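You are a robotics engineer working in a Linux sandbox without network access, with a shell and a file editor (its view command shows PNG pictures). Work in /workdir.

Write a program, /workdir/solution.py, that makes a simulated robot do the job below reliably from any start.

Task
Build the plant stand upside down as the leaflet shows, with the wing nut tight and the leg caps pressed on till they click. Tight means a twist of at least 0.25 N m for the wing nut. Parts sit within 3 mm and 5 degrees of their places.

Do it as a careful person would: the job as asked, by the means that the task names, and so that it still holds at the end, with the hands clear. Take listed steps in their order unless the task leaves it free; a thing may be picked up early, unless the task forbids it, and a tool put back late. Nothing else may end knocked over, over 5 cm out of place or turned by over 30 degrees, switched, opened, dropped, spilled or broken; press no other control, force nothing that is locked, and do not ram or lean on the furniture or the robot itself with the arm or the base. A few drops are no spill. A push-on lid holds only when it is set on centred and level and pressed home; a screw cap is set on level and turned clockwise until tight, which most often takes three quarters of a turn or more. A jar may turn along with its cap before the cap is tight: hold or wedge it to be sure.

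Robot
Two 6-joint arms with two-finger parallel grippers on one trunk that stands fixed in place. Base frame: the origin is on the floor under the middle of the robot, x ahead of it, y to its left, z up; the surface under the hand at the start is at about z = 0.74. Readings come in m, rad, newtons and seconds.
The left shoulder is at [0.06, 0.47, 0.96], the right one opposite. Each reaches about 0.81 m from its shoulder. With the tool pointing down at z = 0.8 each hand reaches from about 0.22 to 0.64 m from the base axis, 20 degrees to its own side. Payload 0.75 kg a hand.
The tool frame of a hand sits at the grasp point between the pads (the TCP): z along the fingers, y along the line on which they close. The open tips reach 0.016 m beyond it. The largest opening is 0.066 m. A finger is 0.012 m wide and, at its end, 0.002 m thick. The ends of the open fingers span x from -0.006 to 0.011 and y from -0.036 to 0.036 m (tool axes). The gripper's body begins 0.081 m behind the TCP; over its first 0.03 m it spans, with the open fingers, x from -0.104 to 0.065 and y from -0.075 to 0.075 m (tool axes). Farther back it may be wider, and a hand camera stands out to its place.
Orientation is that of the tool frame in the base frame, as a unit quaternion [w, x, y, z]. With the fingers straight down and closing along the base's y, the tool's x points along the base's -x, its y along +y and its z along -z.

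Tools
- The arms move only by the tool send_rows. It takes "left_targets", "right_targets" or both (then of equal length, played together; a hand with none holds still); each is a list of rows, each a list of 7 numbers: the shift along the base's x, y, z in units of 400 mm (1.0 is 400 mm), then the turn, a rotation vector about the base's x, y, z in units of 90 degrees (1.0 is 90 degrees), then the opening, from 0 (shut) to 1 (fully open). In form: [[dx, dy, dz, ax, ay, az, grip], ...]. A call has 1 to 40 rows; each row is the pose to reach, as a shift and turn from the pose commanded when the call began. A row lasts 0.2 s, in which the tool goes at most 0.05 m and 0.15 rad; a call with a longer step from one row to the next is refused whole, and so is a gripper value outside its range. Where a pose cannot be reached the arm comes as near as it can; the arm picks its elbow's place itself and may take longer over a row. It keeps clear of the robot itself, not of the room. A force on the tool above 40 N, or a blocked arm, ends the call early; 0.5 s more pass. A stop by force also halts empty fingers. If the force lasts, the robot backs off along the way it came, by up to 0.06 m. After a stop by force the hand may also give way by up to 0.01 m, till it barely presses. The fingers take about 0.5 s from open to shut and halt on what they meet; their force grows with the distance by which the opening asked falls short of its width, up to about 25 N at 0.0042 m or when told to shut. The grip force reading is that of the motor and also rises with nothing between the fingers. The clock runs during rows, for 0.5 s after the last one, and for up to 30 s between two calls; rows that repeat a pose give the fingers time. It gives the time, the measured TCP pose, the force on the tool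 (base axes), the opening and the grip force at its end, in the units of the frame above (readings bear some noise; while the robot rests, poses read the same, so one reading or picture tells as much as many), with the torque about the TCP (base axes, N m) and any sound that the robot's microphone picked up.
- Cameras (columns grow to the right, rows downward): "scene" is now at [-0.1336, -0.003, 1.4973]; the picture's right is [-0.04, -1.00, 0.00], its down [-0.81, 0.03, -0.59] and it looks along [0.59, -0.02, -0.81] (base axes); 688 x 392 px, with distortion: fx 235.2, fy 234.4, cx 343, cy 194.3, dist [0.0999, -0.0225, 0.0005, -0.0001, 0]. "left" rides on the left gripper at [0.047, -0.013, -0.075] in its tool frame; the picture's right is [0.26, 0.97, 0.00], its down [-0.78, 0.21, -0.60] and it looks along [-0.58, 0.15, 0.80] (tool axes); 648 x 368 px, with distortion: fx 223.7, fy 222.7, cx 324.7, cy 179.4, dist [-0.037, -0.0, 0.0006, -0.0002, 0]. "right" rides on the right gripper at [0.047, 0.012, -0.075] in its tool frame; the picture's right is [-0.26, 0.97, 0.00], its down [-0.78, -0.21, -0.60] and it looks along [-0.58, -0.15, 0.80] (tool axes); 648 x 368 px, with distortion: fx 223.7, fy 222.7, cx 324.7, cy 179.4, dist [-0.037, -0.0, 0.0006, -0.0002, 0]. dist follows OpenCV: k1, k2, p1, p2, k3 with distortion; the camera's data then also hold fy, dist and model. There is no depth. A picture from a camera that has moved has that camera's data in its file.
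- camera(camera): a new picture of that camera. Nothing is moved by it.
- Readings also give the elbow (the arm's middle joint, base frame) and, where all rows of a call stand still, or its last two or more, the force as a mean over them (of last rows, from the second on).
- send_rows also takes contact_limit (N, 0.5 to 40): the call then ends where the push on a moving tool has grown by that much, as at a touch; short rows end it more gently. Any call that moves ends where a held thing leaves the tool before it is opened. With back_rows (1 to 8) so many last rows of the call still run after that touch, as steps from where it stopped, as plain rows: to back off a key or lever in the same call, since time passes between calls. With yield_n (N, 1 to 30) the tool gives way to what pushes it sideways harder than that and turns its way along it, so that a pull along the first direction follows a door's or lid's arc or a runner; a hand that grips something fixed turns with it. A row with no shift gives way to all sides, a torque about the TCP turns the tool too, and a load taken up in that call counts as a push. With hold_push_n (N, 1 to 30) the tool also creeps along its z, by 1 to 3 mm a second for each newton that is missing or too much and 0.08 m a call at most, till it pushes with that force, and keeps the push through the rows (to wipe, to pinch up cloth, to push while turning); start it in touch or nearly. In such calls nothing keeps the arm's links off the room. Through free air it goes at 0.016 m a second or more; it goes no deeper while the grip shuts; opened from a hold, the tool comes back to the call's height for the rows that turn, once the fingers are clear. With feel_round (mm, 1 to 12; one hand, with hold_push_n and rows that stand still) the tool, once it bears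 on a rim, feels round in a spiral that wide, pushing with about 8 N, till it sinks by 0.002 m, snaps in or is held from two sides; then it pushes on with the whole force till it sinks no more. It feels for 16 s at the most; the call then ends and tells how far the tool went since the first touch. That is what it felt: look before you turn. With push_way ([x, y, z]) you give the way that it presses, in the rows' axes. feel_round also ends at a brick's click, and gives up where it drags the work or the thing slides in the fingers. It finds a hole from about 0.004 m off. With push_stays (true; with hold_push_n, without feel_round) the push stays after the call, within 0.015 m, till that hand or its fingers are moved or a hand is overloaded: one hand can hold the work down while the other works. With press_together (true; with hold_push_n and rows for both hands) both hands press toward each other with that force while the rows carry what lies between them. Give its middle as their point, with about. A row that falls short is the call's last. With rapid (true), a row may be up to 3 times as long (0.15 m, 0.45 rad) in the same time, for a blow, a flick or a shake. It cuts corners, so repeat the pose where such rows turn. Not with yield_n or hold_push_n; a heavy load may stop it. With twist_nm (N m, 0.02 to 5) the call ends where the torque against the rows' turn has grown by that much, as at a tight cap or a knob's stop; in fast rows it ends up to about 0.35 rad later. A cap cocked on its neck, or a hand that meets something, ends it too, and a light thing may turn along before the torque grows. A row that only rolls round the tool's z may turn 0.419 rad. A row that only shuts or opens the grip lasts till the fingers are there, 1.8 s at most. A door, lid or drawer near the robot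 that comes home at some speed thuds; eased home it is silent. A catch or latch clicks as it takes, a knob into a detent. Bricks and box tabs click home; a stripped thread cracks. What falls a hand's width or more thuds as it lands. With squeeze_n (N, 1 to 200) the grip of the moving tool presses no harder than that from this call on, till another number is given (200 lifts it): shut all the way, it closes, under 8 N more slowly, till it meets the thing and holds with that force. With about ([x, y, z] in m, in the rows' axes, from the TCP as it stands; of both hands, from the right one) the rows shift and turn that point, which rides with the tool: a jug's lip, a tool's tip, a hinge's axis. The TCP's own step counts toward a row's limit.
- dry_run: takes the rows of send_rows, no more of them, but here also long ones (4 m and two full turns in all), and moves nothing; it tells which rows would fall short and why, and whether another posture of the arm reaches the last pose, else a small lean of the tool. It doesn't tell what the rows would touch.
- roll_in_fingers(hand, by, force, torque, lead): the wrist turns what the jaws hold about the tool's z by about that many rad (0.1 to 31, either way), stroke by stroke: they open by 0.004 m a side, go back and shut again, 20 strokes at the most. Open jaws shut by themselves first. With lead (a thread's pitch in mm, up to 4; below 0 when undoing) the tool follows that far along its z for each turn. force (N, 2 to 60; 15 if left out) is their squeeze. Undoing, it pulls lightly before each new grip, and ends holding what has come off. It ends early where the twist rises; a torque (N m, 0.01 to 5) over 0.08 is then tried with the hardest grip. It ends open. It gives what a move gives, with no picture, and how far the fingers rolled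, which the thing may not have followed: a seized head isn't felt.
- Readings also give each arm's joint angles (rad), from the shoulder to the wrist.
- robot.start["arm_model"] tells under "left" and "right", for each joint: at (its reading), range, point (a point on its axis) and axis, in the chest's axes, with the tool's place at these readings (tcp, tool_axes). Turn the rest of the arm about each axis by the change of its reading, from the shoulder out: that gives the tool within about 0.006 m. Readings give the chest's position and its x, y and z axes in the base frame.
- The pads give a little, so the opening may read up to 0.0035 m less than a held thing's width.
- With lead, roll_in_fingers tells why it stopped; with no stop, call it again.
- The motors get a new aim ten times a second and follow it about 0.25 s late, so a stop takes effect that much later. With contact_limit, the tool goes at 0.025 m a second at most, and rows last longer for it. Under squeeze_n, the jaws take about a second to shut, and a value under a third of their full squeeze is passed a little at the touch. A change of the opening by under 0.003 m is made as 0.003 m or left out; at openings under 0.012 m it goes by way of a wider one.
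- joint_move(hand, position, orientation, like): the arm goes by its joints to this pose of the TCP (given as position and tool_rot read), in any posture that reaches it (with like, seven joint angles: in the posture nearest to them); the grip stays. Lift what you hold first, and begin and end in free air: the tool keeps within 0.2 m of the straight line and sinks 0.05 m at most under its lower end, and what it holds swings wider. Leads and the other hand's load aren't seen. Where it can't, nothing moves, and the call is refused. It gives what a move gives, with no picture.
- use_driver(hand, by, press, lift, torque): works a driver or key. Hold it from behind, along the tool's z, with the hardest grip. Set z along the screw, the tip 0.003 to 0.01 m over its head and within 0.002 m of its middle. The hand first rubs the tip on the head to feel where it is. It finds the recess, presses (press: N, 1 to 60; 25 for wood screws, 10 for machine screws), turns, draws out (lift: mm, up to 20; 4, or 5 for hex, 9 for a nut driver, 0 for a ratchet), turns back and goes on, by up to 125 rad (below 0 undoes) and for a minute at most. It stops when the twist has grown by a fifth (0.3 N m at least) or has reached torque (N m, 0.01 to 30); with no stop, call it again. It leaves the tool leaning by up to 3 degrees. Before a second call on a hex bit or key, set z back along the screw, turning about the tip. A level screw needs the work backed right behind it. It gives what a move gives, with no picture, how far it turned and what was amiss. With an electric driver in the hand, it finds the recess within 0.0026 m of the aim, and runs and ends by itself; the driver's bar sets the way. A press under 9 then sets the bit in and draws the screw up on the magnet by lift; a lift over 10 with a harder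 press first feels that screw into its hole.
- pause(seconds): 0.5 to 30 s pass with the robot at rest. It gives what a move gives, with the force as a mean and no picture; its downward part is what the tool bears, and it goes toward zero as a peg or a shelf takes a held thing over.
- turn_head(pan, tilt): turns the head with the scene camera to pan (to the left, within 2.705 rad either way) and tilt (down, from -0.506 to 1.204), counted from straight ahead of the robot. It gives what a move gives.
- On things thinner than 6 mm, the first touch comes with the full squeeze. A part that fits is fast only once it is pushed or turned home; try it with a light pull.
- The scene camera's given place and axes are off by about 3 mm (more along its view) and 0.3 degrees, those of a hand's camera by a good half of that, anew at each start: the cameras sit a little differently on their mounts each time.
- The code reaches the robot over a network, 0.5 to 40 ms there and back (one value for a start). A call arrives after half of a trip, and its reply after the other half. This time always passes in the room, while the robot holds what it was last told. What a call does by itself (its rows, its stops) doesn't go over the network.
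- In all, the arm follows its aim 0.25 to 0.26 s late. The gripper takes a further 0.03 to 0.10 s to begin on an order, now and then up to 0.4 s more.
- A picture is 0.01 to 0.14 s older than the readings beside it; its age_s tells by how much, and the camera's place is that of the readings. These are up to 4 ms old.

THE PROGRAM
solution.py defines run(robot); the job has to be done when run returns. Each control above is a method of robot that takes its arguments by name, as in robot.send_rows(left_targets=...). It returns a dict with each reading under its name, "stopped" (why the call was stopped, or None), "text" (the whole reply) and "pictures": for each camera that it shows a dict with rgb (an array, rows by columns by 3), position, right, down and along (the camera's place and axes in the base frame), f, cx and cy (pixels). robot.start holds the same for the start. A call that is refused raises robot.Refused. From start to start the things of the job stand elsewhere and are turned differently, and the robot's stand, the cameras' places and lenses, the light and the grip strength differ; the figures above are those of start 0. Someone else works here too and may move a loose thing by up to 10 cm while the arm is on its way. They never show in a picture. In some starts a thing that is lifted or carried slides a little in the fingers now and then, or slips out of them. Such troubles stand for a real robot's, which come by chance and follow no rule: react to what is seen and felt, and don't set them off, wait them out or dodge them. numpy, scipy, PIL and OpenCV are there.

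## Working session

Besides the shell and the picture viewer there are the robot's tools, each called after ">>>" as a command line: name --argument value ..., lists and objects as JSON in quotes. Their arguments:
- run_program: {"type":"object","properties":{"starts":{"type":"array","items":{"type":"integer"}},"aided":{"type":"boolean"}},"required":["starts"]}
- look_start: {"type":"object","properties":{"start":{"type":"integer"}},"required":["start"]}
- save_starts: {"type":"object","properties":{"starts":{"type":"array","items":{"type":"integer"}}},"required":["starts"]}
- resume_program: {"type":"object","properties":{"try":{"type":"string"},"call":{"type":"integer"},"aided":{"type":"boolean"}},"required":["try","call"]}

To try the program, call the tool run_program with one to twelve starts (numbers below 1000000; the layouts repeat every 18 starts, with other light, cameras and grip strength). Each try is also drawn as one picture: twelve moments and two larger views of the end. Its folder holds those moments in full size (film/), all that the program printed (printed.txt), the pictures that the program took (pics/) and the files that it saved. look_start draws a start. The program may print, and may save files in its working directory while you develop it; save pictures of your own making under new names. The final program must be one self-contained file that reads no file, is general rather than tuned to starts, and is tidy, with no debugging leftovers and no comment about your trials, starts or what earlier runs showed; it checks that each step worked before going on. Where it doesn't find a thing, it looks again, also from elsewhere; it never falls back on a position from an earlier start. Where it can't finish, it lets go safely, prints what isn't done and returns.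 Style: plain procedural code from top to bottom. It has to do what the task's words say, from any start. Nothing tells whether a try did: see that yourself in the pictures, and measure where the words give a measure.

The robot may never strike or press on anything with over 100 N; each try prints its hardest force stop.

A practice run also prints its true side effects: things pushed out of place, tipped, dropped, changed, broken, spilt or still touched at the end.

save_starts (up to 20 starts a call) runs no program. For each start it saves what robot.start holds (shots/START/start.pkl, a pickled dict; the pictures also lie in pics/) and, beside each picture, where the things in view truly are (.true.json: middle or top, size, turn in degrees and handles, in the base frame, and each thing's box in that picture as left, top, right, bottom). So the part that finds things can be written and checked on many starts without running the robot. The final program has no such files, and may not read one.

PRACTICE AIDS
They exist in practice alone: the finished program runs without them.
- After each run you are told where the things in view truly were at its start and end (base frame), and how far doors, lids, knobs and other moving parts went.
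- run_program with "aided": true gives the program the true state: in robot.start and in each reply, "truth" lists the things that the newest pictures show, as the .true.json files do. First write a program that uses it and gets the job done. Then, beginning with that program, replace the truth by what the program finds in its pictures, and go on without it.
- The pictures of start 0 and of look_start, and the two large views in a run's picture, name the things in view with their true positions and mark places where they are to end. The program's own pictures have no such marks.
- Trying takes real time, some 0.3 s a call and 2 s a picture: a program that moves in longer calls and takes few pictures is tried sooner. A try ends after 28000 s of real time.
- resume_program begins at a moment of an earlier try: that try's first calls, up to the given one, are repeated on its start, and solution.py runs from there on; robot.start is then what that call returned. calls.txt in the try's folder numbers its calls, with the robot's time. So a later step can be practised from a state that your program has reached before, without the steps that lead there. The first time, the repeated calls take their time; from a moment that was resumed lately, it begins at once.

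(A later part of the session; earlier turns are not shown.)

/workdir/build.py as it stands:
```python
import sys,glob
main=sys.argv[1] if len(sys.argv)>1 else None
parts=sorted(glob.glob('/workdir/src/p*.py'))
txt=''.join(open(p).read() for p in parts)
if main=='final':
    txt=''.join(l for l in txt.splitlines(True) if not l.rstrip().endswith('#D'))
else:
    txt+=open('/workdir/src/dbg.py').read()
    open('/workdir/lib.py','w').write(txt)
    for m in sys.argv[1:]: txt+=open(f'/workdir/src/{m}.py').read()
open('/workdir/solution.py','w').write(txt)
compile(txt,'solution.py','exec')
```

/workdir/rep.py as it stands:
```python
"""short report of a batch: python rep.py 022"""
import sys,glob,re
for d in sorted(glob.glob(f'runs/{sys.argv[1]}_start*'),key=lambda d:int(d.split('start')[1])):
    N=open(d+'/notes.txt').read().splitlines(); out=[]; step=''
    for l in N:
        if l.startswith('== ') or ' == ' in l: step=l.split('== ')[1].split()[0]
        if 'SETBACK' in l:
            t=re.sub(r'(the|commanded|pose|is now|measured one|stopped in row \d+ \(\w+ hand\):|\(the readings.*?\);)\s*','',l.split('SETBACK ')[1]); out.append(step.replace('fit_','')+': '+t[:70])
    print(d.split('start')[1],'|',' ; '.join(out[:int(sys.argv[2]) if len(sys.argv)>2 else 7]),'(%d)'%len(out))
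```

```bash
cd /workdir && python rep.py 036; grep -h "  over" runs/036_start*/notes.txt | awk '{print $2}' | sort -n | tr '\n' ' '; echo; grep -n -i -B4 -A4 "force" runs/036_start244/notes.txt | cut -c1-220 | head -40
```

```text
234 | nut: left arm was stopped: held thing left tool; call 365 (1)
235 | share_caps: cap is not where it was call 224 (1)
236 | nut: left arm was stopped: held thing left tool; call 437 (1)
237 | nut: nut is not where it was call 386 ; nut: nut has slipped call 439 (2)
238 | get_bearings: leg has been moved call 48 (1)
239 | get_bearings: leg has been moved call 36 ; leg: leg does not sit well in fingers call 340 (2)
242 | leg: leg does not sit well in fingers call 248 (1)
243 | cap: cap is not where it was call 608 (1)
244 | nut: nut is not where it was call 363 (1)
245 | get_bearings: leg has been moved call 60 ; nut: left arm was stopped: held thing left tool; call 391 (2)
246 | leg: right arm was stopped: held thing left tool; call 252 ; leg: right arm was stopped: held thing left tool; call 293 ; leg: left arm was stopped: held thing left tool; call 384 (3)
277 |  (0)
-2.5 -2.4 -1.9 -1.4 -1.3 -1.2 -1.2 -1.0 -1.0 -0.9 -0.9 -0.9 -0.8 -0.5 -0.5 -0.4 -0.4 -0.3 0.1 0.6 0.7 0.7 0.8 0.8 0.8 0.9 1.0 1.1 1.1 1.2 1.2 1.2 1.2 1.3 1.4 1.4 1.4 1.5 1.6 1.7 1.8 2.0 2.2 2.4 2.5 3.4 3.9 3.9 
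107-  nut 113 0.84 [-0.8 -0.4  4.2] q5 -0.29 op 0.0184 2.89/0.05/18.4 
108-  nut 109 0.8 [-0.5 -0.4  3.2] q5 -0.24 op 0.0178 2.89/0.08/17.6 
109-  nut 100 0.74 [-0.6 -0.4  2.6] q5 -0.26 op 0.0176 2.89/0.03/17.4 
110-  nut 109 0.8 [-0.4 -0.3  1.4] q5 -0.24 op 0.0178 
111:  nut 104 0.76 [-0.3 -0.5  1.3] q5 -0.26 op 0.018 2.33/0.16/17.8 TEXT stopped in row 3 (left hand): the force on the tool passed its limit at 40 N (the readings are from after the stop); the commanded pose is now the
112-  roll stopped 0.0164
113-2.88/0.25/16.2 
114-  nut 119 0.82 [-0.2 -0.1  1.6] q5 -0.74 op 0.0184 -0.44/0.17/17.0 -0.24/0.37/16.6 -0.15/0.44/16.8 -0.09/0.39/17.2 -0.01/0.54/17.2 
115-  nut 106 0.84 [0.1 0.1 1.3] == fit_cap call 510 t 50
```

View /workdir/runs/036_start277/film.png

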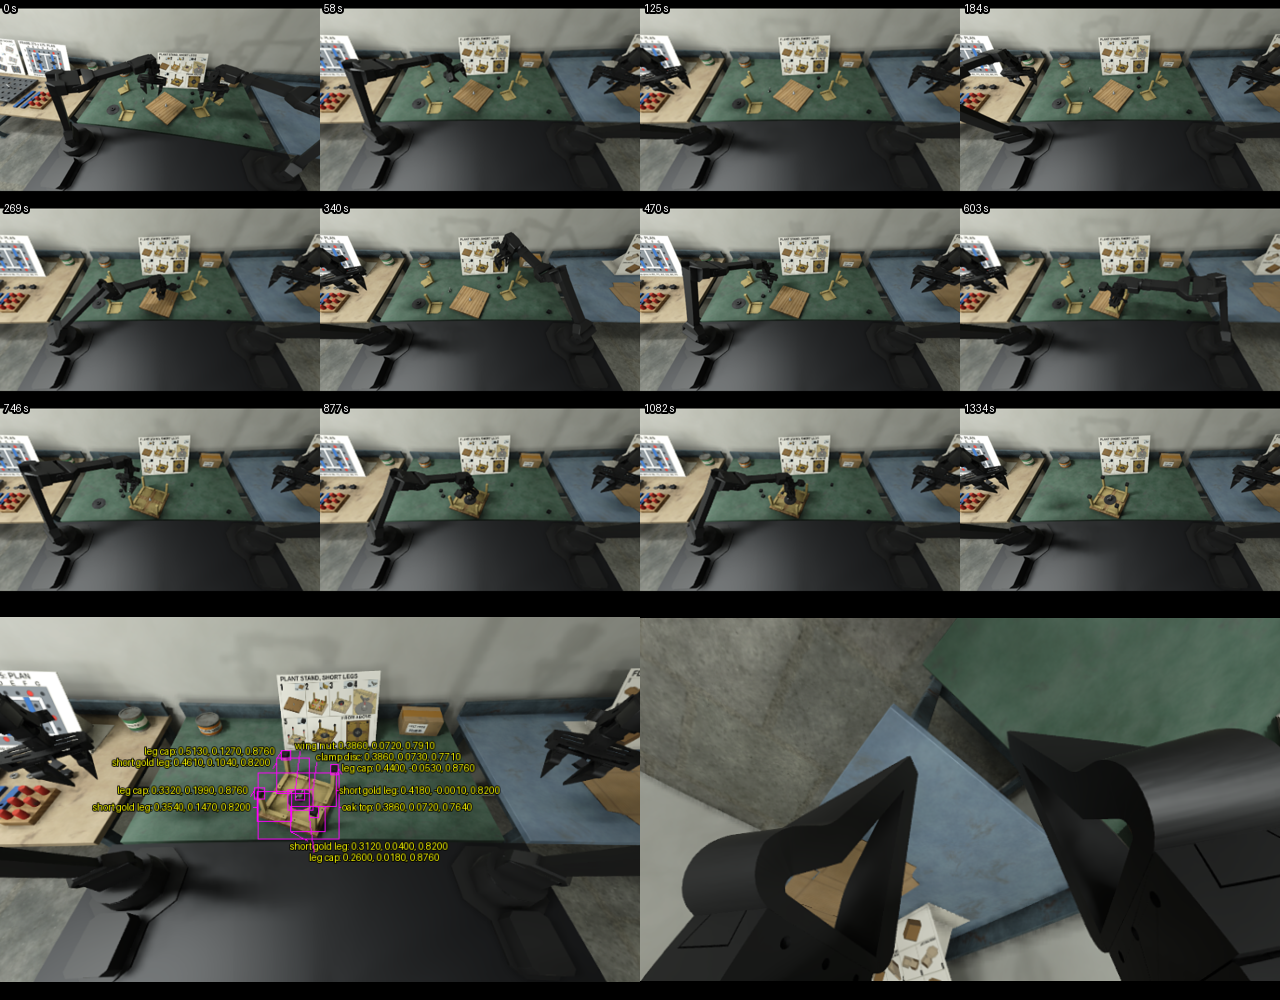

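```bash
cd /workdir && cp -r src old/src_036 && python build.py final && cp solution.py old/final_037.py && wc -l solution.py && awk 'length>132' solution.py | wc -l; grep -n -i -E "note\(|#D|VERBOSE|TROUBLES|keep_state|record\(|open\(|pickle|truth|aided|time\.|start [0-9]|earlier|imwrite" solution.py; python -m pyflakes solution.py 2>&1 | head; python -c "import ast,sys; ast.parse(open('solution.py').read()); print('ok')"; sed -n 1,60p solution.py; grep -n "#" solution.py | cut -c1-170 | head -120
```

```text
2412 solution.py
0
python3.13: No module named pyflakes
ok
"""Build the plant stand upside down: four legs, clamp disc, wing nut, four leg caps.

The parts are found by fitting their edges to the pictures. The arms are soft and read
some degrees off, so each is first calibrated on the oak top, and every part is then
steered to its place by the camera of the hand that holds it.
Poses are 4 x 4 matrices; lengths are in metres and angles in radians.
"""
import cv2
import numpy as np
from scipy.spatial.transform import Rotation

HANDS = ("left", "right")
OTHER_HAND = {"left": "right", "right": "left"}
TABLE = 0.74
UP = np.array([0.0, 0.0, 1.0])
QUARTERS, ALL_ROUND = np.arange(4) * np.pi / 2, np.arange(16) * np.pi / 8


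# ---------------------------------------------------------------- poses

def rotation(vector):
    return Rotation.from_rotvec(vector).as_matrix()


def rotation_vector(matrix):
    return Rotation.from_matrix(matrix).as_rotvec()


def about(axis, angle):
    """Rotation about x, y or z (0, 1, 2); the angle may be an array."""
    angle = np.asarray(angle, float)
    i, j = (axis + 1) % 3, (axis + 2) % 3
    matrix = np.zeros(angle.shape + (3, 3))
    matrix[..., axis, axis] = 1
    matrix[..., i, i] = matrix[..., j, j] = np.cos(angle)
    matrix[..., j, i] = np.sin(angle)
    matrix[..., i, j] = -np.sin(angle)
    return matrix


def frame(matrix, position):
    matrix, position = np.asarray(matrix, float), np.asarray(position, float)
    pose = np.zeros(np.broadcast_shapes(matrix.shape[:-2], position.shape[:-1]) + (4, 4))
    pose[..., :3, :3], pose[..., :3, 3], pose[..., 3, 3] = matrix, position, 1
    return pose


def upright(x, y, z, yaw=0.0):
    return frame(about(2, yaw), (x, y, z))


def inverse(pose):
    return np.linalg.inv(pose)


def apply(pose, points):
    return points @ np.swapaxes(pose[..., :3, :3], -1, -2) + pose[..., None, :3, 3]


def shifted(pose, shift):
19:# ---------------------------------------------------------------- poses
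106:# ---------------------------------------------------------------- arm kinematics
156:# ---------------------------------------------------------------- shapes of the parts
157:# A model has edge points, convex solids that hide edges, and boxes to keep clear of.
158:# An edge point is a row of: place (3), direction (3), radius, outward way of a bevel (3).
335:# ---------------------------------------------------------------- shape of the gripper, in the tool frame
370:# ---------------------------------------------------------------- fitting models to pictures
559:# ---------------------------------------------------------------- moving an arm
560:# "offsets" turn the joint readings into true angles. Gravity and friction leave each joint
561:# short of its aim, so the aim leads by as much; "bias" is what experience adds to that for
562:# either way of turning. "burden" is a mass at a place in the tool frame, below zero for a push.
725:# ---------------------------------------------------------------- keeping clear
726:# A block is a list of boxes with a pose.
875:# ---------------------------------------------------------------- looking at known things
1009:# ---------------------------------------------------------------- finding things anywhere on the table
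1010:# Pictures are laid out on a ground grid. Patches of the right colour are tried with the models.
1344:# ---------------------------------------------------------------- choosing grasps
1345:# A grasp is a tool pose in the frame of a thing. Costs are infinite for what cannot be done.
1415:# ---------------------------------------------------------------- picking up and setting down
1558:# ---------------------------------------------------------------- moving things to better places
1705:# ---------------------------------------------------------------- setting up what has fallen over
1797:# ---------------------------------------------------------------- fetching a part
1828:# ---------------------------------------------------------------- setting a part on the stand
1829:# A seat is a part's pose in the frame of the top. The entry is the height above its seat at
1830:# which a part first meets the pins, the stud or the post.
1968:# ---------------------------------------------------------------- getting ready
2127:# ---------------------------------------------------------------- the steps of the leaflet
2302:# ---------------------------------------------------------------- the whole job
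```

```bash
cd /workdir && python - <<'EOF'
import ast
src=open('solution.py').read(); t=ast.parse(src)
names=[n.id for n in ast.walk(t) if isinstance(n,ast.Name) and isinstance(n.ctx,ast.Load)]
defs=[n.name for n in t.body if isinstance(n,(ast.FunctionDef,ast.ClassDef))]
cons=[x.id for n in t.body if isinstance(n,ast.Assign) for tg in n.targets for x in ast.walk(tg) if isinstance(x,ast.Name)]
print('unused',[d for d in defs+cons if d not in names])
print('dups',[d for d in set(defs) if defs.count(d)>1])
import builtins
imports=[a.asname or a.name for n in t.body if isinstance(n,(ast.Import,ast.ImportFrom)) for a in n.names]
print('imports',imports,[i for i in imports if i not in names])
G=set(defs+cons+imports+dir(builtins))
for f in t.body:
    if isinstance(f,ast.FunctionDef):
        st={n.id for n in ast.walk(f) if isinstance(n,ast.Name) and isinstance(n.ctx,ast.Store)}|{a.arg for n in ast.walk(f) if isinstance(n,ast.arguments) for a in n.args+([n.vararg] if n.vararg else [])+([n.kwarg] if n.kwarg else [])}|{n.name for n in ast.walk(f) if isinstance(n,(ast.FunctionDef,ast.ExceptHandler)) and n.name}
        ld={n.id for n in ast.walk(f) if isinstance(n,ast.Name) and isinstance(n.ctx,ast.Load)}
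        if ld-st-G: print('undefined',f.name,ld-st-G)
        un=st-ld-{'_',f.name}
        if un: print('unused local',f.name,un)
EOF
```

```text
unused ['run']
dups []
imports ['cv2', 'np', 'Rotation'] []
```

>>> run_program --starts '[247,248,249,250,251,252,253,254,255,256,257,276]'

```text
start 247: the program ran to its end; ended at 1308 s after 673 calls; force stops 0; side effects: none; picture: runs/037_start247/film.png
truly, at the start (base frame, m): oak top middle [0.42, 0.034, 0.764], turned -100.0 degrees; short gold leg middle [0.351, 0.256, 0.8], turned 3.0 degrees; short gold leg middle [0.323, -0.213, 0.8], turned -148.0 degrees; short gold leg middle [0.52, -0.265, 0.8], turned 1.0 degrees; short gold leg middle [0.508, 0.306, 0.8], turned 2.0 degrees; clamp disc middle [0.433, 0.454, 0.748], turned 172.0 degrees; leg cap middle [0.418, -0.284, 0.75], turned 84.0 degrees; leg cap middle [0.441, -0.357, 0.75], turned 120.0 degrees; leg cap middle [0.344, -0.375, 0.75], turned -123.0 degrees; leg cap middle [0.284, -0.436, 0.75], turned 7.0 degrees; wing nut middle [0.656, 0.329, 0.753], turned 149.0 degrees
truly, at the end (base frame, m): oak top middle [0.369, 0.025, 0.764], turned -98.0 degrees; short gold leg middle [0.433, 0.075, 0.82], turned 172.0 degrees; short gold leg middle [0.418, -0.039, 0.82], turned 83.0 degrees; short gold leg middle [0.304, -0.024, 0.82], turned -8.0 degrees; short gold leg middle [0.32, 0.09, 0.82], turned -98.0 degrees; clamp disc middle [0.369, 0.026, 0.771], turned 119.0 degrees; leg cap middle [0.478, 0.109, 0.876], turned 172.0 degrees; leg cap middle [0.259, -0.058, 0.876], turned 172.0 degrees; leg cap middle [0.286, 0.135, 0.876], turned -98.0 degrees; leg cap middle [0.452, -0.084, 0.876], turned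 83.0 degrees; wing nut middle [0.369, 0.025, 0.791], turned -39.0 degrees
The stand is built.

start 248: the program ran to its end; ended at 1409 s after 745 calls; force stops 0; side effects: none; picture: runs/037_start248/film.png
truly, at the start (base frame, m): oak top middle [0.496, -0.085, 0.764], turned -2.0 degrees; short gold leg middle [0.33, 0.131, 0.8], turned -110.0 degrees; short gold leg middle [0.347, -0.418, 0.8], turned 106.0 degrees; short gold leg middle [0.569, -0.315, 0.8], turned -20.0 degrees; short gold leg middle [0.541, 0.238, 0.8], turned -171.0 degrees; clamp disc middle [0.331, 0.385, 0.748], turned 58.0 degrees; leg cap middle [0.55, -0.43, 0.75], turned -140.0 degrees; leg cap middle [0.322, -0.186, 0.75], turned -52.0 degrees; leg cap middle [0.457, -0.458, 0.75], turned 22.0 degrees; leg cap middle [0.458, -0.358, 0.75], turned 64.0 degrees; wing nut middle [0.332, 0.246, 0.753], turned 72.0 degrees; leaflet middle [0.782, -0.076, 0.873], turned -96.0 degrees
truly, at the end (base frame, m): oak top middle [0.347, 0.003, 0.764], turned -7.0 degrees; short gold leg middle [0.409, 0.053, 0.82], turned 173.0 degrees; short gold leg middle [0.396, -0.06, 0.82], turned 83.0 degrees; short gold leg middle [0.284, -0.047, 0.82], turned -7.0 degrees; short gold leg middle [0.296, 0.067, 0.82], turned -97.0 degrees; clamp disc middle [0.347, 0.003, 0.771], turned 24.0 degrees; leg cap middle [0.239, -0.082, 0.876], turned -97.0 degrees; leg cap middle [0.261, 0.111, 0.876], turned -7.0 degrees; leg cap middle [0.431, -0.105, 0.876], turned 83.0 degrees; leg cap middle [0.454, 0.088, 0.876], turned 83.0 degrees; wing nut middle [0.347, 0.003, 0.791], turned -37.0 degrees; stop pin middle [0.32, 0.94, 0.77], turned -90.0 degrees; stop pin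 middle [0.37, 0.94, 0.77], turned -90.0 degrees; stop pin middle [0.42, 0.94, 0.77], turned -90.0 degrees
The stand is built.

start 249: the program ran to its end; ended at 1378 s after 664 calls; force stops 0; side effects: none; picture: runs/037_start249/film.png
truly, at the start (base frame, m): oak top middle [0.462, 0.034, 0.764], turned -85.0 degrees; short gold leg middle [0.378, 0.299, 0.8], turned 146.0 degrees; short gold leg middle [0.443, -0.236, 0.8], turned 147.0 degrees; short gold leg middle [0.602, -0.216, 0.8], turned 98.0 degrees; short gold leg middle [0.561, 0.241, 0.8], turned 167.0 degrees; clamp disc middle [0.462, 0.5, 0.748], turned 120.0 degrees; leg cap middle [0.452, -0.394, 0.75], turned 121.0 degrees; leg cap middle [0.331, -0.129, 0.75], turned -9.0 degrees; leg cap middle [0.556, -0.435, 0.75], turned 70.0 degrees; leg cap middle [0.553, -0.131, 0.75], turned -3.0 degrees; wing nut middle [0.626, 0.351, 0.753], turned -12.0 degrees
truly, at the end (base frame, m): oak top middle [0.378, -0.011, 0.764], turned -79.0 degrees; short gold leg middle [0.422, 0.056, 0.82], turned -169.0 degrees; short gold leg middle [0.445, -0.056, 0.82], turned 101.0 degrees; short gold leg middle [0.333, -0.078, 0.82], turned 11.0 degrees; short gold leg middle [0.311, 0.034, 0.82], turned -78.0 degrees; clamp disc middle [0.377, -0.011, 0.771], turned 65.0 degrees; leg cap middle [0.492, -0.088, 0.876], turned 11.0 degrees; leg cap middle [0.453, 0.104, 0.876], turned -169.0 degrees; leg cap middle [0.302, -0.125, 0.876], turned -169.0 degrees; leg cap middle [0.264, 0.065, 0.876], turned 11.0 degrees; wing nut middle [0.378, -0.011, 0.791], turned 152.0 degrees
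The stand is built.

start 250: the program ran to its end; ended at 1207 s after 641 calls; force stops 0; side effects: none; picture: runs/037_start250/film.png
truly, at the start (base frame, m): oak top middle [0.381, 0.032, 0.764], turned -87.0 degrees; short gold leg middle [0.596, 0.369, 0.8], turned -86.0 degrees; short gold leg middle [0.559, -0.315, 0.8], turned 86.0 degrees; short gold leg middle [0.554, -0.198, 0.8], turned 1.0 degrees; short gold leg middle [0.444, 0.284, 0.8], turned -76.0 degrees; clamp disc middle [0.396, 0.436, 0.748], turned 14.0 degrees; leg cap middle [0.364, -0.472, 0.75], turned -112.0 degrees; leg cap middle [0.457, -0.348, 0.75], turned -23.0 degrees; leg cap middle [0.266, -0.195, 0.75], turned 168.0 degrees; leg cap middle [0.599, -0.409, 0.75], turned -5.0 degrees; wing nut middle [0.305, 0.295, 0.753], turned 48.0 degrees; leaflet middle [0.739, 0.077, 0.873], turned -85.0 degrees
truly, at the end (base frame, m): oak top middle [0.356, -0.013, 0.764], turned -86.0 degrees; short gold leg middle [0.295, 0.039, 0.82], turned -86.0 degrees; short gold leg middle [0.303, -0.075, 0.82], turned 4.0 degrees; short gold leg middle [0.417, -0.067, 0.82], turned 94.0 degrees; short gold leg middle [0.409, 0.048, 0.82], turned -176.0 degrees; clamp disc middle [0.356, -0.013, 0.771], turned -48.0 degrees; leg cap middle [0.459, -0.104, 0.876], turned -86.0 degrees; leg cap middle [0.252, 0.076, 0.876], turned 4.0 degrees; leg cap middle [0.446, 0.091, 0.876], turned -176.0 degrees; leg cap middle [0.266, -0.117, 0.876], turned 94.0 degrees; wing nut middle [0.356, -0.013, 0.791], turned 150.0 degrees
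The stand is built.

start 251: the program ran to its end; ended at 1392 s after 688 calls; force stops 0; side effects: none; picture: runs/037_start251/film.png
truly, at the start (base frame, m): oak top middle [0.407, -0.125, 0.764], turned -79.0 degrees; short gold leg middle [0.399, 0.099, 0.8], turned 27.0 degrees; short gold leg middle [0.577, -0.495, 0.8], turned -3.0 degrees; short gold leg middle [0.387, -0.551, 0.8], turned 147.0 degrees; short gold leg middle [0.552, 0.126, 0.8], turned 122.0 degrees; clamp disc middle [0.431, 0.308, 0.748], turned -135.0 degrees; leg cap middle [0.257, -0.493, 0.75], turned 14.0 degrees; leg cap middle [0.38, -0.341, 0.75], turned 153.0 degrees; leg cap middle [0.412, -0.398, 0.75], turned -52.0 degrees; leg cap middle [0.591, -0.237, 0.75], turned -17.0 degrees; wing nut middle [0.663, 0.243, 0.753], turned -9.0 degrees
truly, at the end (base frame, m): oak top middle [0.344, -0.029, 0.764], turned -76.0 degrees; short gold leg middle [0.385, 0.04, 0.82], turned -166.0 degrees; short gold leg middle [0.303, -0.098, 0.82], turned 14.0 degrees; short gold leg middle [0.412, -0.071, 0.82], turned 104.0 degrees; short gold leg middle [0.275, 0.012, 0.82], turned -76.0 degrees; clamp disc middle [0.344, -0.03, 0.771], turned -165.0 degrees; leg cap middle [0.461, -0.099, 0.876], turned 104.0 degrees; leg cap middle [0.414, 0.088, 0.876], turned -166.0 degrees; leg cap middle [0.274, -0.146, 0.876], turned -76.0 degrees; leg cap middle [0.226, 0.041, 0.876], turned -76.0 degrees; wing nut middle [0.344, -0.029, 0.791], turned 154.0 degrees; stop pin middle [0.32, 0.84, 0.77], turned -90.0 degrees; stop pin middle [0.37, 0.84, 0.77], turned -90.0 degrees; stop pin middle [0.42, 0.84, 0.77], turned -90.0 degrees; stop pin middle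 [0.32, 0.89, 0.77], turned -90.0 degrees; pin holder middle [0.37, 0.865, 0.751], turned -90.0 degrees
The stand is built.

start 252: the program ran to its end; ended at 1241 s after 618 calls; force stops 0; side effects: none; picture: runs/037_start252/film.png
truly, at the start (base frame, m): oak top middle [0.486, -0.124, 0.764], turned 17.0 degrees; short gold leg middle [0.348, 0.148, 0.8], turned -111.0 degrees; short gold leg middle [0.325, -0.563, 0.8], turned 140.0 degrees; short gold leg middle [0.499, -0.385, 0.8], turned -90.0 degrees; short gold leg middle [0.495, 0.159, 0.8], turned -159.0 degrees; clamp disc middle [0.326, 0.296, 0.748], turned 9.0 degrees; leg cap middle [0.295, -0.368, 0.75], turned -114.0 degrees; leg cap middle [0.266, -0.261, 0.75], turned -3.0 degrees; leg cap middle [0.315, -0.306, 0.75], turned 44.0 degrees; leg cap middle [0.626, -0.364, 0.75], turned 89.0 degrees; wing nut middle [0.502, 0.375, 0.753], turned -33.0 degrees; leaflet middle [0.769, -0.086, 0.873], turned -91.0 degrees
truly, at the end (base frame, m): oak top middle [0.344, -0.013, 0.764], turned 2.0 degrees; short gold leg middle [0.4, 0.046, 0.82], turned -178.0 degrees; short gold leg middle [0.404, -0.068, 0.82], turned 92.0 degrees; short gold leg middle [0.29, -0.071, 0.82], turned 2.0 degrees; short gold leg middle [0.286, 0.042, 0.82], turned -88.0 degrees; clamp disc middle [0.345, -0.013, 0.771], turned -32.0 degrees; leg cap middle [0.445, -0.106, 0.876], turned -178.0 degrees; leg cap middle [0.245, 0.081, 0.876], turned 1.0 degrees; leg cap middle [0.439, 0.087, 0.876], turned 92.0 degrees; leg cap middle [0.251, -0.112, 0.876], turned -179.0 degrees; wing nut middle [0.344, -0.013, 0.791], turned -27.0 degrees; stop pin middle [0.32, 0.89, 0.77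], turned -90.0 degrees; stop pin middle [0.37, 0.89, 0.77], turned -90.0 degrees; stop pin middle [0.42, 0.89, 0.77], turned -90.0 degrees; stop pin middle [0.32, 0.94, 0.77], turned -90.0 degrees; pin holder middle [0.37, 0.915, 0.751], turned -90.0 degrees
The stand is built.

start 253: the program ran to its end; ended at 1506 s after 795 calls; force stops 0; side effects: none; picture: runs/037_start253/film.png
truly, at the start (base frame, m): oak top middle [0.465, -0.134, 0.764], turned 177.0 degrees; short gold leg middle [0.388, 0.083, 0.8], turned -83.0 degrees; short gold leg middle [0.398, -0.399, 0.8], turned -109.0 degrees; short gold leg middle [0.479, -0.608, 0.8], turned -116.0 degrees; short gold leg middle [0.588, 0.099, 0.8], turned -42.0 degrees; clamp disc middle [0.53, 0.287, 0.748], turned 69.0 degrees; leg cap middle [0.38, -0.495, 0.75], turned -80.0 degrees; leg cap middle [0.54, -0.321, 0.75], turned -76.0 degrees; leg cap middle [0.337, -0.554, 0.75], turned -172.0 degrees; leg cap middle [0.549, -0.405, 0.75], turned -96.0 degrees; wing nut middle [0.375, 0.218, 0.753], turned 81.0 degrees; leaflet middle [0.794, -0.037, 0.873], turned -95.0 degrees
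truly, at the end (base frame, m): oak top middle [0.374, 0.01, 0.764], turned 177.0 degrees; short gold leg middle [0.433, 0.064, 0.82], turned 177.0 degrees; short gold leg middle [0.428, -0.049, 0.82], turned 87.0 degrees; short gold leg middle [0.315, -0.044, 0.82], turned -3.0 degrees; short gold leg middle [0.32, 0.069, 0.82], turned -93.0 degrees; clamp disc middle [0.375, 0.01, 0.771], turned 28.0 degrees; leg cap middle [0.273, -0.082, 0.876], turned -2.0 degrees; leg cap middle [0.282, 0.111, 0.876], turned -93.0 degrees; leg cap middle [0.466, -0.091, 0.876], turned 178.0 degrees; leg cap middle [0.475, 0.102, 0.876], turned -3.0 degrees; wing nut middle [0.374, 0.01, 0.791], turned -98.0 degrees; stop pin middle [0.37, 0.84, 0.77], turned -90.0 degrees; stop pin middle [0.42, 0.84, 0.77], turned -90.0 degrees; stop pin middle [0.37, 0.89, 0.77], turned -90.0 degrees; stop pin middle [0.47, 0.84, 0.77], turned -90.0 degrees; pin holder middle [0.42, 0.865, 0.751], turned -90.0 degrees
The stand is built.

start 254: the program ran to its end; ended at 1448 s after 736 calls; force stops 0; side effects: none; picture: runs/037_start254/film.png
truly, at the start (base frame, m): oak top middle [0.533, -0.041, 0.764], turned -87.0 degrees; short gold leg middle [0.468, 0.184, 0.8], turned -40.0 degrees; short gold leg middle [0.6, -0.415, 0.8], turned -84.0 degrees; short gold leg middle [0.495, -0.232, 0.8], turned -86.0 degrees; short gold leg middle [0.659, 0.263, 0.8], turned 30.0 degrees; clamp disc middle [0.471, 0.399, 0.748], turned -49.0 degrees; leg cap middle [0.531, -0.554, 0.75], turned 26.0 degrees; leg cap middle [0.408, -0.386, 0.75], turned -124.0 degrees; leg cap middle [0.375, -0.237, 0.75], turned -146.0 degrees; leg cap middle [0.594, -0.201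, 0.75], turned 165.0 degrees; wing nut middle [0.642, 0.449, 0.753], turned 118.0 degrees
truly, at the end (base frame, m): oak top middle [0.406, -0.001, 0.764], turned -88.0 degrees; short gold leg middle [0.461, 0.059, 0.82], turned -177.0 degrees; short gold leg middle [0.351, -0.06, 0.82], turned 2.0 degrees; short gold leg middle [0.465, -0.055, 0.82], turned 93.0 degrees; short gold leg middle [0.346, 0.055, 0.82], turned -88.0 degrees; clamp disc middle [0.405, 0.0, 0.771], turned 25.0 degrees; leg cap middle [0.312, -0.102, 0.876], turned 92.0 degrees; leg cap middle [0.507, -0.093, 0.876], turned -178.0 degrees; leg cap middle [0.305, 0.093, 0.876], turned -178.0 degrees; leg cap middle [0.499, 0.101, 0.876], turned -88.0 degrees; wing nut middle [0.406, -0.001, 0.791], turned -40.0 degrees; stop pin middle [0.42, 0.94, 0.77], turned -90.0 degrees
The stand is built.

start 255: the program ran to its end; ended at 1364 s after 687 calls; force stops 0; side effects: none; picture: runs/037_start255/film.png
truly, at the start (base frame, m): oak top middle [0.479, -0.057, 0.764], turned -9.0 degrees; short gold leg middle [0.395, 0.19, 0.8], turned -162.0 degrees; short gold leg middle [0.411, -0.323, 0.8], turned 91.0 degrees; short gold leg middle [0.612, -0.35, 0.8], turned 96.0 degrees; short gold leg middle [0.544, 0.24, 0.8], turned -74.0 degrees; clamp disc middle [0.365, 0.326, 0.748], turned -5.0 degrees; leg cap middle [0.552, -0.472, 0.75], turned -105.0 degrees; leg cap middle [0.568, -0.241, 0.75], turned -141.0 degrees; leg cap middle [0.39, -0.445, 0.75], turned 80.0 degrees; leg cap middle [0.439, -0.404, 0.75], turned -156.0 degrees; wing nut middle [0.717, 0.328, 0.753], turned -14.0 degrees
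truly, at the end (base frame, m): oak top middle [0.384, 0.037, 0.764], turned -9.0 degrees; short gold leg middle [0.45, 0.084, 0.82], turned 171.0 degrees; short gold leg middle [0.432, -0.028, 0.82], turned 81.0 degrees; short gold leg middle [0.319, -0.011, 0.82], turned -9.0 degrees; short gold leg middle [0.337, 0.102, 0.82], turned -99.0 degrees; clamp disc middle [0.385, 0.037, 0.771], turned -38.0 degrees; leg cap middle [0.273, -0.044, 0.876], turned -9.0 degrees; leg cap middle [0.495, 0.117, 0.876], turned -9.0 degrees; leg cap middle [0.465, -0.073, 0.876], turned -99.0 degrees; leg cap middle [0.304, 0.147, 0.876], turned -99.0 degrees; wing nut middle [0.384, 0.037, 0.791], turned 121.0 degrees; stop pin middle [0.37, 0.89, 0.77], turned -90.0 degrees; stop pin middle [0.42, 0.89, 0.77], turned -90.0 degrees; stop pin middle [0.47, 0.89, 0.77], turned -90.0 degrees; stop pin middle [0.37, 0.94, 0.77], turned -90.0 degrees; pin holder middle [0.42, 0.915, 0.751], turned -90.0 degrees
The stand is built.

start 256: the program ran to its end; ended at 1625 s after 757 calls; force stops 0; side effects: none; picture: runs/037_start256/film.png
truly, at the start (base frame, m): oak top middle [0.472, -0.12, 0.764], turned -176.0 degrees; short gold leg middle [0.452, 0.123, 0.8], turned 69.0 degrees; short gold leg middle [0.379, -0.534, 0.8], turned -146.0 degrees; short gold leg middle [0.459, -0.352, 0.8], turned 9.0 degrees; short gold leg middle [0.606, 0.108, 0.8], turned -51.0 degrees; clamp disc middle [0.446, 0.305, 0.748], turned 112.0 degrees; leg cap middle [0.561, -0.356, 0.75], turned -160.0 degrees; leg cap middle [0.314, -0.207, 0.75], turned -95.0 degrees; leg cap middle [0.545, -0.469, 0.75], turned -144.0 degrees; leg cap middle [0.315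, -0.061, 0.75], turned -174.0 degrees; wing nut middle [0.601, 0.28, 0.753], turned -119.0 degrees; leaflet middle [0.799, -0.202, 0.873], turned -96.0 degrees
truly, at the end (base frame, m): oak top middle [0.357, -0.013, 0.764], turned -175.0 degrees; short gold leg middle [0.409, 0.048, 0.82], turned -175.0 degrees; short gold leg middle [0.419, -0.066, 0.82], turned 95.0 degrees; short gold leg middle [0.306, -0.074, 0.82], turned 5.0 degrees; short gold leg middle [0.296, 0.038, 0.82], turned -85.0 degrees; clamp disc middle [0.357, -0.013, 0.771], turned 71.0 degrees; leg cap middle [0.253, 0.075, 0.876], turned -175.0 degrees; leg cap middle [0.446, 0.092, 0.876], turned -85.0 degrees; leg cap middle [0.269, -0.117, 0.876], turned -85.0 degrees; leg cap middle [0.462, -0.102, 0.876], turned 95.0 degrees; wing nut middle [0.357, -0.013, 0.791], turned -21.0 degrees; stop pin middle [0.37, 0.89, 0.77], turned -90.0 degrees; stop pin middle [0.42, 0.89, 0.77], turned -90.0 degrees; stop pin middle [0.47, 0.89, 0.77], turned -90.0 degrees; stop pin middle [0.37, 0.94, 0.77], turned -90.0 degrees; pin holder middle [0.42, 0.915, 0.751], turned -90.0 degrees
The stand is built.

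start 257: the program ran to its end; ended at 1475 s after 783 calls; force stops 0; side effects: none; picture: runs/037_start257/film.png
truly, at the start (base frame, m): oak top middle [0.41, 0.075, 0.764], turned -90.0 degrees; short gold leg middle [0.34, 0.26, 0.8], turned -87.0 degrees; short gold leg middle [0.335, -0.165, 0.8], turned -16.0 degrees; short gold leg middle [0.491, -0.154, 0.8], turned 92.0 degrees; short gold leg middle [0.515, 0.294, 0.8], turned 113.0 degrees; clamp disc middle [0.365, 0.561, 0.748], turned -106.0 degrees; leg cap middle [0.558, -0.327, 0.75], turned 116.0 degrees; leg cap middle [0.37, -0.303, 0.75], turned 82.0 degrees; leg cap middle [0.33, -0.259, 0.75], turned -170.0 degrees; leg cap middle [0.315, -0.394, 0.75], turned 27.0 degrees; wing nut middle [0.247, 0.464, 0.753], turned -98.0 degrees; leaflet middle [0.703, 0.037, 0.873], turned -91.0 degrees
truly, at the end (base frame, m): oak top middle [0.349, 0.021, 0.764], turned -91.0 degrees; short gold leg middle [0.408, 0.077, 0.82], turned 179.0 degrees; short gold leg middle [0.405, -0.037, 0.82], turned 89.0 degrees; short gold leg middle [0.29, -0.035, 0.82], turned -1.0 degrees; short gold leg middle [0.294, 0.078, 0.82], turned -91.0 degrees; clamp disc middle [0.35, 0.021, 0.771], turned -175.0 degrees; leg cap middle [0.25, -0.074, 0.876], turned 180.0 degrees; leg cap middle [0.449, 0.116, 0.876], turned 179.0 degrees; leg cap middle [0.254, 0.119, 0.876], turned 178.0 degrees; leg cap middle [0.445, -0.078, 0.876], turned 89.0 degrees; wing nut middle [0.349, 0.021, 0.791], turned -44.0 degrees
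The stand is built.

start 276: the program ran to its end; ended at 1091 s after 533 calls; force stops 0; side effects: none; picture: runs/037_start276/film.png
truly, at the start (base frame, m): oak top middle [0.39, 0.008, 0.764], turned -90.0 degrees; short gold leg middle [0.28, 0.255, 0.8], turned -73.0 degrees; short gold leg middle [0.468, -0.33, 0.8], turned -94.0 degrees; short gold leg middle [0.31, -0.211, 0.8], turned 86.0 degrees; short gold leg middle [0.451, 0.251, 0.8], turned -6.0 degrees; clamp disc middle [0.246, 0.493, 0.748], turned 127.0 degrees; leg cap middle [0.267, -0.369, 0.75], turned 103.0 degrees; leg cap middle [0.218, 0.023, 0.75], turned -28.0 degrees; leg cap middle [0.457, -0.192, 0.75], turned 78.0 degrees; leg cap middle [0.403, -0.431, 0.75], turned -77.0 degrees; wing nut middle [0.395, 0.372, 0.753], turned 44.0 degrees; leaflet middle [0.691, -0.081, 0.873], turned -92.0 degrees
truly, at the end (base frame, m): oak top middle [0.348, 0.002, 0.764], turned -91.0 degrees; short gold leg middle [0.406, 0.058, 0.82], turned 180.0 degrees; short gold leg middle [0.29, -0.054, 0.82], turned -1.0 degrees; short gold leg middle [0.404, -0.056, 0.82], turned 89.0 degrees; short gold leg middle [0.292, 0.059, 0.82], turned -90.0 degrees; clamp disc middle [0.349, 0.001, 0.771], turned 87.0 degrees; leg cap middle [0.444, -0.096, 0.876], turned 90.0 degrees; leg cap middle [0.253, 0.1, 0.876], turned -91.0 degrees; leg cap middle [0.446, 0.098, 0.876], turned 179.0 degrees; leg cap middle [0.25, -0.093, 0.876], turned -1.0 degrees; wing nut middle [0.348, 0.002, 0.791], turned 127.0 degrees
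The stand is built.
```

```bash
cd /workdir && cmp solution.py old/final_037.py && echo same; ls runs/037_start256 | head; head -c 900 runs/037_start256/calls.txt; echo; tail -n 5 runs/037_start256/calls.txt | cut -c1-300; for d in runs/037_start*; do echo $d $(cat $d/printed.txt) snap:$(grep -c -i snap $d/calls.txt) thud:$(grep -c -i thud $d/calls.txt) left:$(grep -c -i "left tool\|left the tool" $d/calls.txt) crack:$(grep -c -i crack $d/calls.txt); done
```

```text
same
calls.txt
film
film.png
pics
printed.txt
solution.py
1 0.8 s joint_move
2 1.5 s joint_move
3 2.7 s turn_head
4 9.5 s send_rows
5 14.6 s send_rows
6 14.7 s camera
7 23.1 s send_rows
8 23.1 s camera
9 32.2 s send_rows
10 33.1 s send_rows
11 33.2 s camera
12 41.6 s send_rows
13 41.7 s camera
14 50.8 s send_rows
15 55.9 s send_rows
16 55.9 s camera
17 61.6 s send_rows
18 61.6 s camera
19 70.5 s send_rows
20 71.4 s send_rows
21 76.6 s send_rows
22 76.6 s camera
23 85.5 s send_rows
24 86.2 s send_rows
25 86.2 s camera
26 95.1 s send_rows
27 96.0 s send_rows
28 96.0 s camera
29 104.8 s send_rows
30 106.0 s send_rows
31 106.0 s camera
32 113.3 s send_rows
33 113.3 s camera
34 121.8 s send_rows
35 127.3 s send_rows
36 127.3 s camera
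37 133.6 s send_rows
38 139.3 s send_rows
39 139.3 s camera
40 146.4 s send_rows
41 151.6 s send_rows
42 151.6 s camera
43 157.5 s send_rows
44 157.5 s camera
45 167.0 s send_rows
46 172.6 s send_rows
47 174.1 s send_ro
753 1613.7 s send_rows
754 1615.2 s send_rows
755 1617.1 s send_rows
756 1619.3 s send_rows
757 1625.4 s send_rows
runs/037_start247 The stand is built. snap:0 thud:0 left:0 crack:0
runs/037_start248 The stand is built. snap:0 thud:0 left:0 crack:0
runs/037_start249 The stand is built. snap:0 thud:0 left:0 crack:0
runs/037_start250 The stand is built. snap:0 thud:0 left:0 crack:0
runs/037_start251 The stand is built. snap:0 thud:0 left:0 crack:0
runs/037_start252 The stand is built. snap:0 thud:0 left:0 crack:0
runs/037_start253 The stand is built. snap:0 thud:0 left:0 crack:0
runs/037_start254 The stand is built. snap:0 thud:0 left:0 crack:0
runs/037_start255 The stand is built. snap:0 thud:0 left:0 crack:0
runs/037_start256 The stand is built. snap:0 thud:0 left:0 crack:0
runs/037_start257 The stand is built. snap:0 thud:0 left:0 crack:0
runs/037_start276 The stand is built. snap:0 thud:0 left:0 crack:0
```

View /workdir/runs/037_start256/film.png

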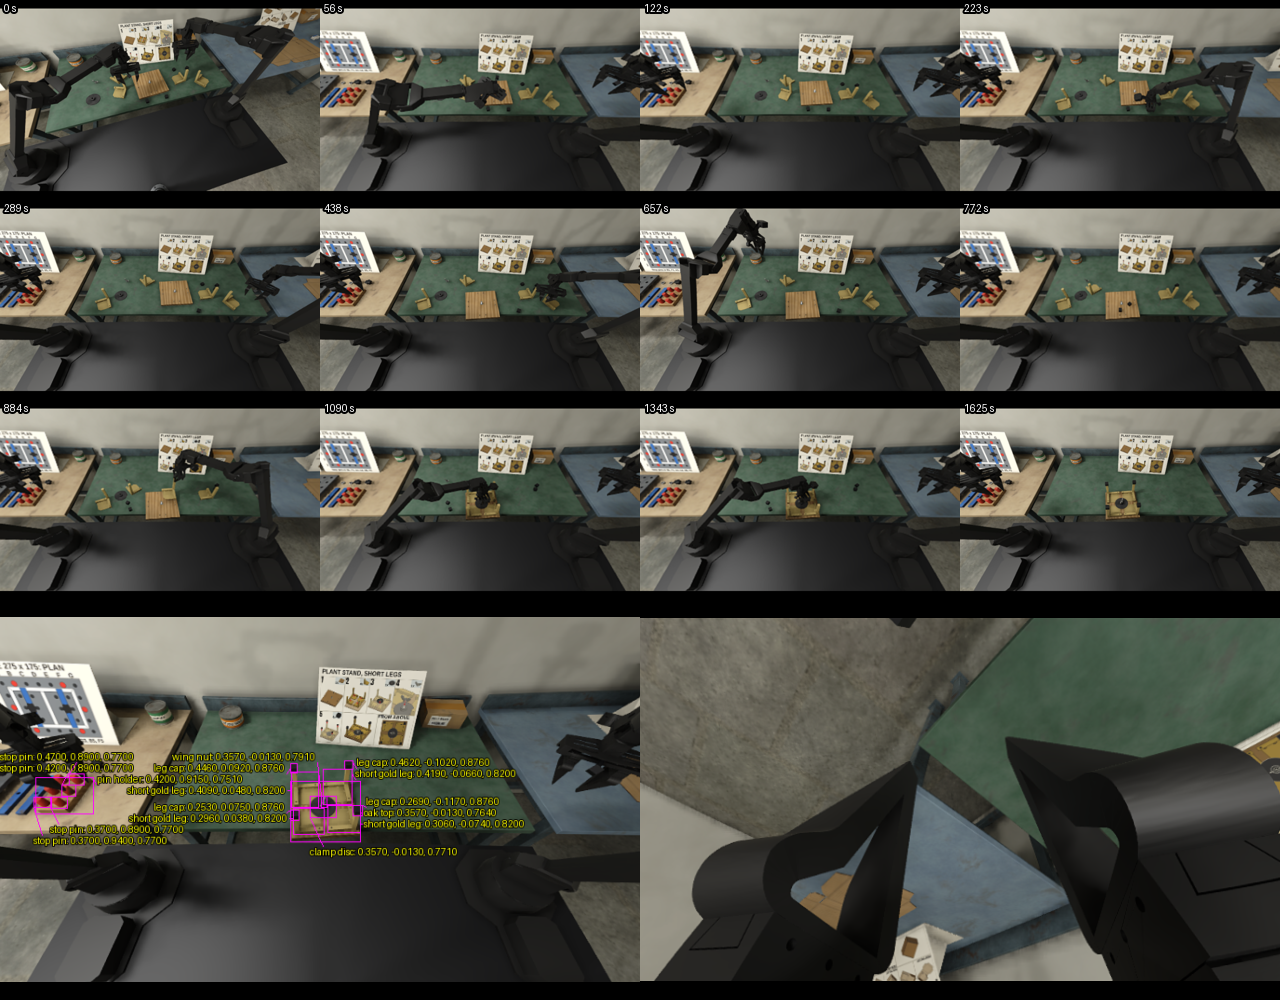

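```bash
cd /workdir && cat > /tmp/m.py <<'EOF'
import numpy as np
# x, y (mm), turn: top | 4 legs | 4 caps | disc | nut
E={247:"369 25 -98|433 75 172,418 -39 83,304 -24 -8,320 90 -98|478 109 172,259 -58 172,286 135 -98,452 -84 83|369 26|369 25",
248:"347 3 -7|409 53 173,396 -60 83,284 -47 -7,296 67 -97|239 -82 -97,261 111 -7,431 -105 83,454 88 83|347 3|347 3",
249:"378 -11 -79|422 56 -169,445 -56 101,333 -78 11,311 34 -78|492 -88 11,453 104 -169,302 -125 -169,264 65 11|377 -11|378 -11",
250:"356 -13 -86|295 39 -86,303 -75 4,417 -67 94,409 48 -176|459 -104 -86,252 76 4,446 91 -176,266 -117 94|356 -13|356 -13",
251:"344 -29 -76|385 40 -166,303 -98 14,412 -71 104,275 12 -76|461 -99 104,414 88 -166,274 -146 -76,226 41 -76|344 -30|344 -29",
252:"344 -13 2|400 46 -178,404 -68 92,290 -71 2,286 42 -88|445 -106 -178,245 81 1,439 87 92,251 -112 -179|345 -13|344 -13",
253:"374 10 177|433 64 177,428 -49 87,315 -44 -3,320 69 -93|273 -82 -2,282 111 -93,466 -91 178,475 102 -3|375 10|374 10",
254:"406 -1 -88|461 59 -177,351 -60 2,465 -55 93,346 55 -88|312 -102 92,507 -93 -178,305 93 -178,499 101 -88|405 0|406 -1",
255:"384 37 -9|450 84 171,432 -28 81,319 -11 -9,337 102 -99|273 -44 -9,495 117 -9,465 -73 -99,304 147 -99|385 37|384 37",
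256:"357 -13 -175|409 48 -175,419 -66 95,306 -74 5,296 38 -85|253 75 -175,446 92 -85,269 -117 -85,462 -102 95|357 -13|357 -13",
257:"349 21 -91|408 77 179,405 -37 89,290 -35 -1,294 78 -91|250 -74 180,449 116 179,254 119 178,445 -78 89|350 21|349 21",
276:"348 2 -91|406 58 180,290 -54 -1,404 -56 89,292 59 -90|444 -96 90,253 100 -91,446 98 179,250 -93 -1|349 1|348 2"}
for s,t in E.items():
    top,legs,caps,disc,nut=[np.array([[float(v) for v in p.split()] for p in g.split(',')]) for g in t.split('|')]
    z=lambda p:((p[:,0]-top[0,0])+1j*(p[:,1]-top[0,1]))*np.exp(-1j*np.radians(top[0,2]))
    off=lambda p,r:np.hypot(abs(z(p).real)-r,abs(z(p).imag)-r).max()
    turn=np.abs((np.r_[legs[:,2],caps[:,2]]-top[0,2]+45)%90-45).max()
    print(s,'legs %.1f caps %.1f disc %.1f nut %.1f mm, turn %d deg'%(off(legs,57),off(caps,97),abs(z(disc))[0],abs(z(nut))[0],turn))
EOF
python /tmp/m.py; for d in runs/036_start*; do echo $d clicks:$(grep -c "TEXT.*snap" $d/notes.txt) thud:$(grep -c "TEXT.*thud" $d/notes.txt) crack:$(grep -c -i "crack" $d/notes.txt) twist:$(grep -o "/0\.[5-9][0-9]/" $d/notes.txt | tail -1); done
```

```text
247 legs 1.5 caps 1.5 disc 1.0 nut 0.0 mm, turn 1 deg
248 legs 1.6 caps 1.5 disc 0.0 nut 0.0 mm, turn 0 deg
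249 legs 1.1 caps 2.1 disc 1.0 nut 0.0 mm, turn 1 deg
250 legs 1.2 caps 1.1 disc 0.0 nut 0.0 mm, turn 0 deg
251 legs 1.2 caps 0.9 disc 1.0 nut 0.0 mm, turn 0 deg
252 legs 1.4 caps 1.5 disc 1.0 nut 0.0 mm, turn 1 deg
253 legs 0.9 caps 1.0 disc 1.0 nut 0.0 mm, turn 1 deg
254 legs 1.5 caps 1.8 disc 1.4 nut 0.0 mm, turn 1 deg
255 legs 0.9 caps 1.2 disc 1.0 nut 0.0 mm, turn 0 deg
256 legs 1.2 caps 1.1 disc 0.0 nut 0.0 mm, turn 0 deg
257 legs 1.4 caps 1.4 disc 1.0 nut 0.0 mm, turn 1 deg
276 legs 1.0 caps 1.0 disc 1.4 nut 0.0 mm, turn 1 deg
runs/036_start234 clicks:4 thud:0 crack:0 twist:/0.51/
runs/036_start235 clicks:4 thud:0 crack:0 twist:/0.57/
runs/036_start236 clicks:4 thud:0 crack:0 twist:/0.51/
runs/036_start237 clicks:4 thud:0 crack:0 twist:/0.51/
runs/036_start238 clicks:4 thud:0 crack:0 twist:/0.56/
runs/036_start239 clicks:4 thud:0 crack:0 twist:/0.55/
runs/036_start242 clicks:4 thud:0 crack:0 twist:/0.56/
runs/036_start243 clicks:4 thud:0 crack:0 twist:/0.51/
runs/036_start244 clicks:4 thud:0 crack:0 twist:/0.54/
runs/036_start245 clicks:4 thud:0 crack:0 twist:/0.55/
runs/036_start246 clicks:4 thud:0 crack:0 twist:/0.51/
runs/036_start277 clicks:4 thud:0 crack:0 twist:/0.54/
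```

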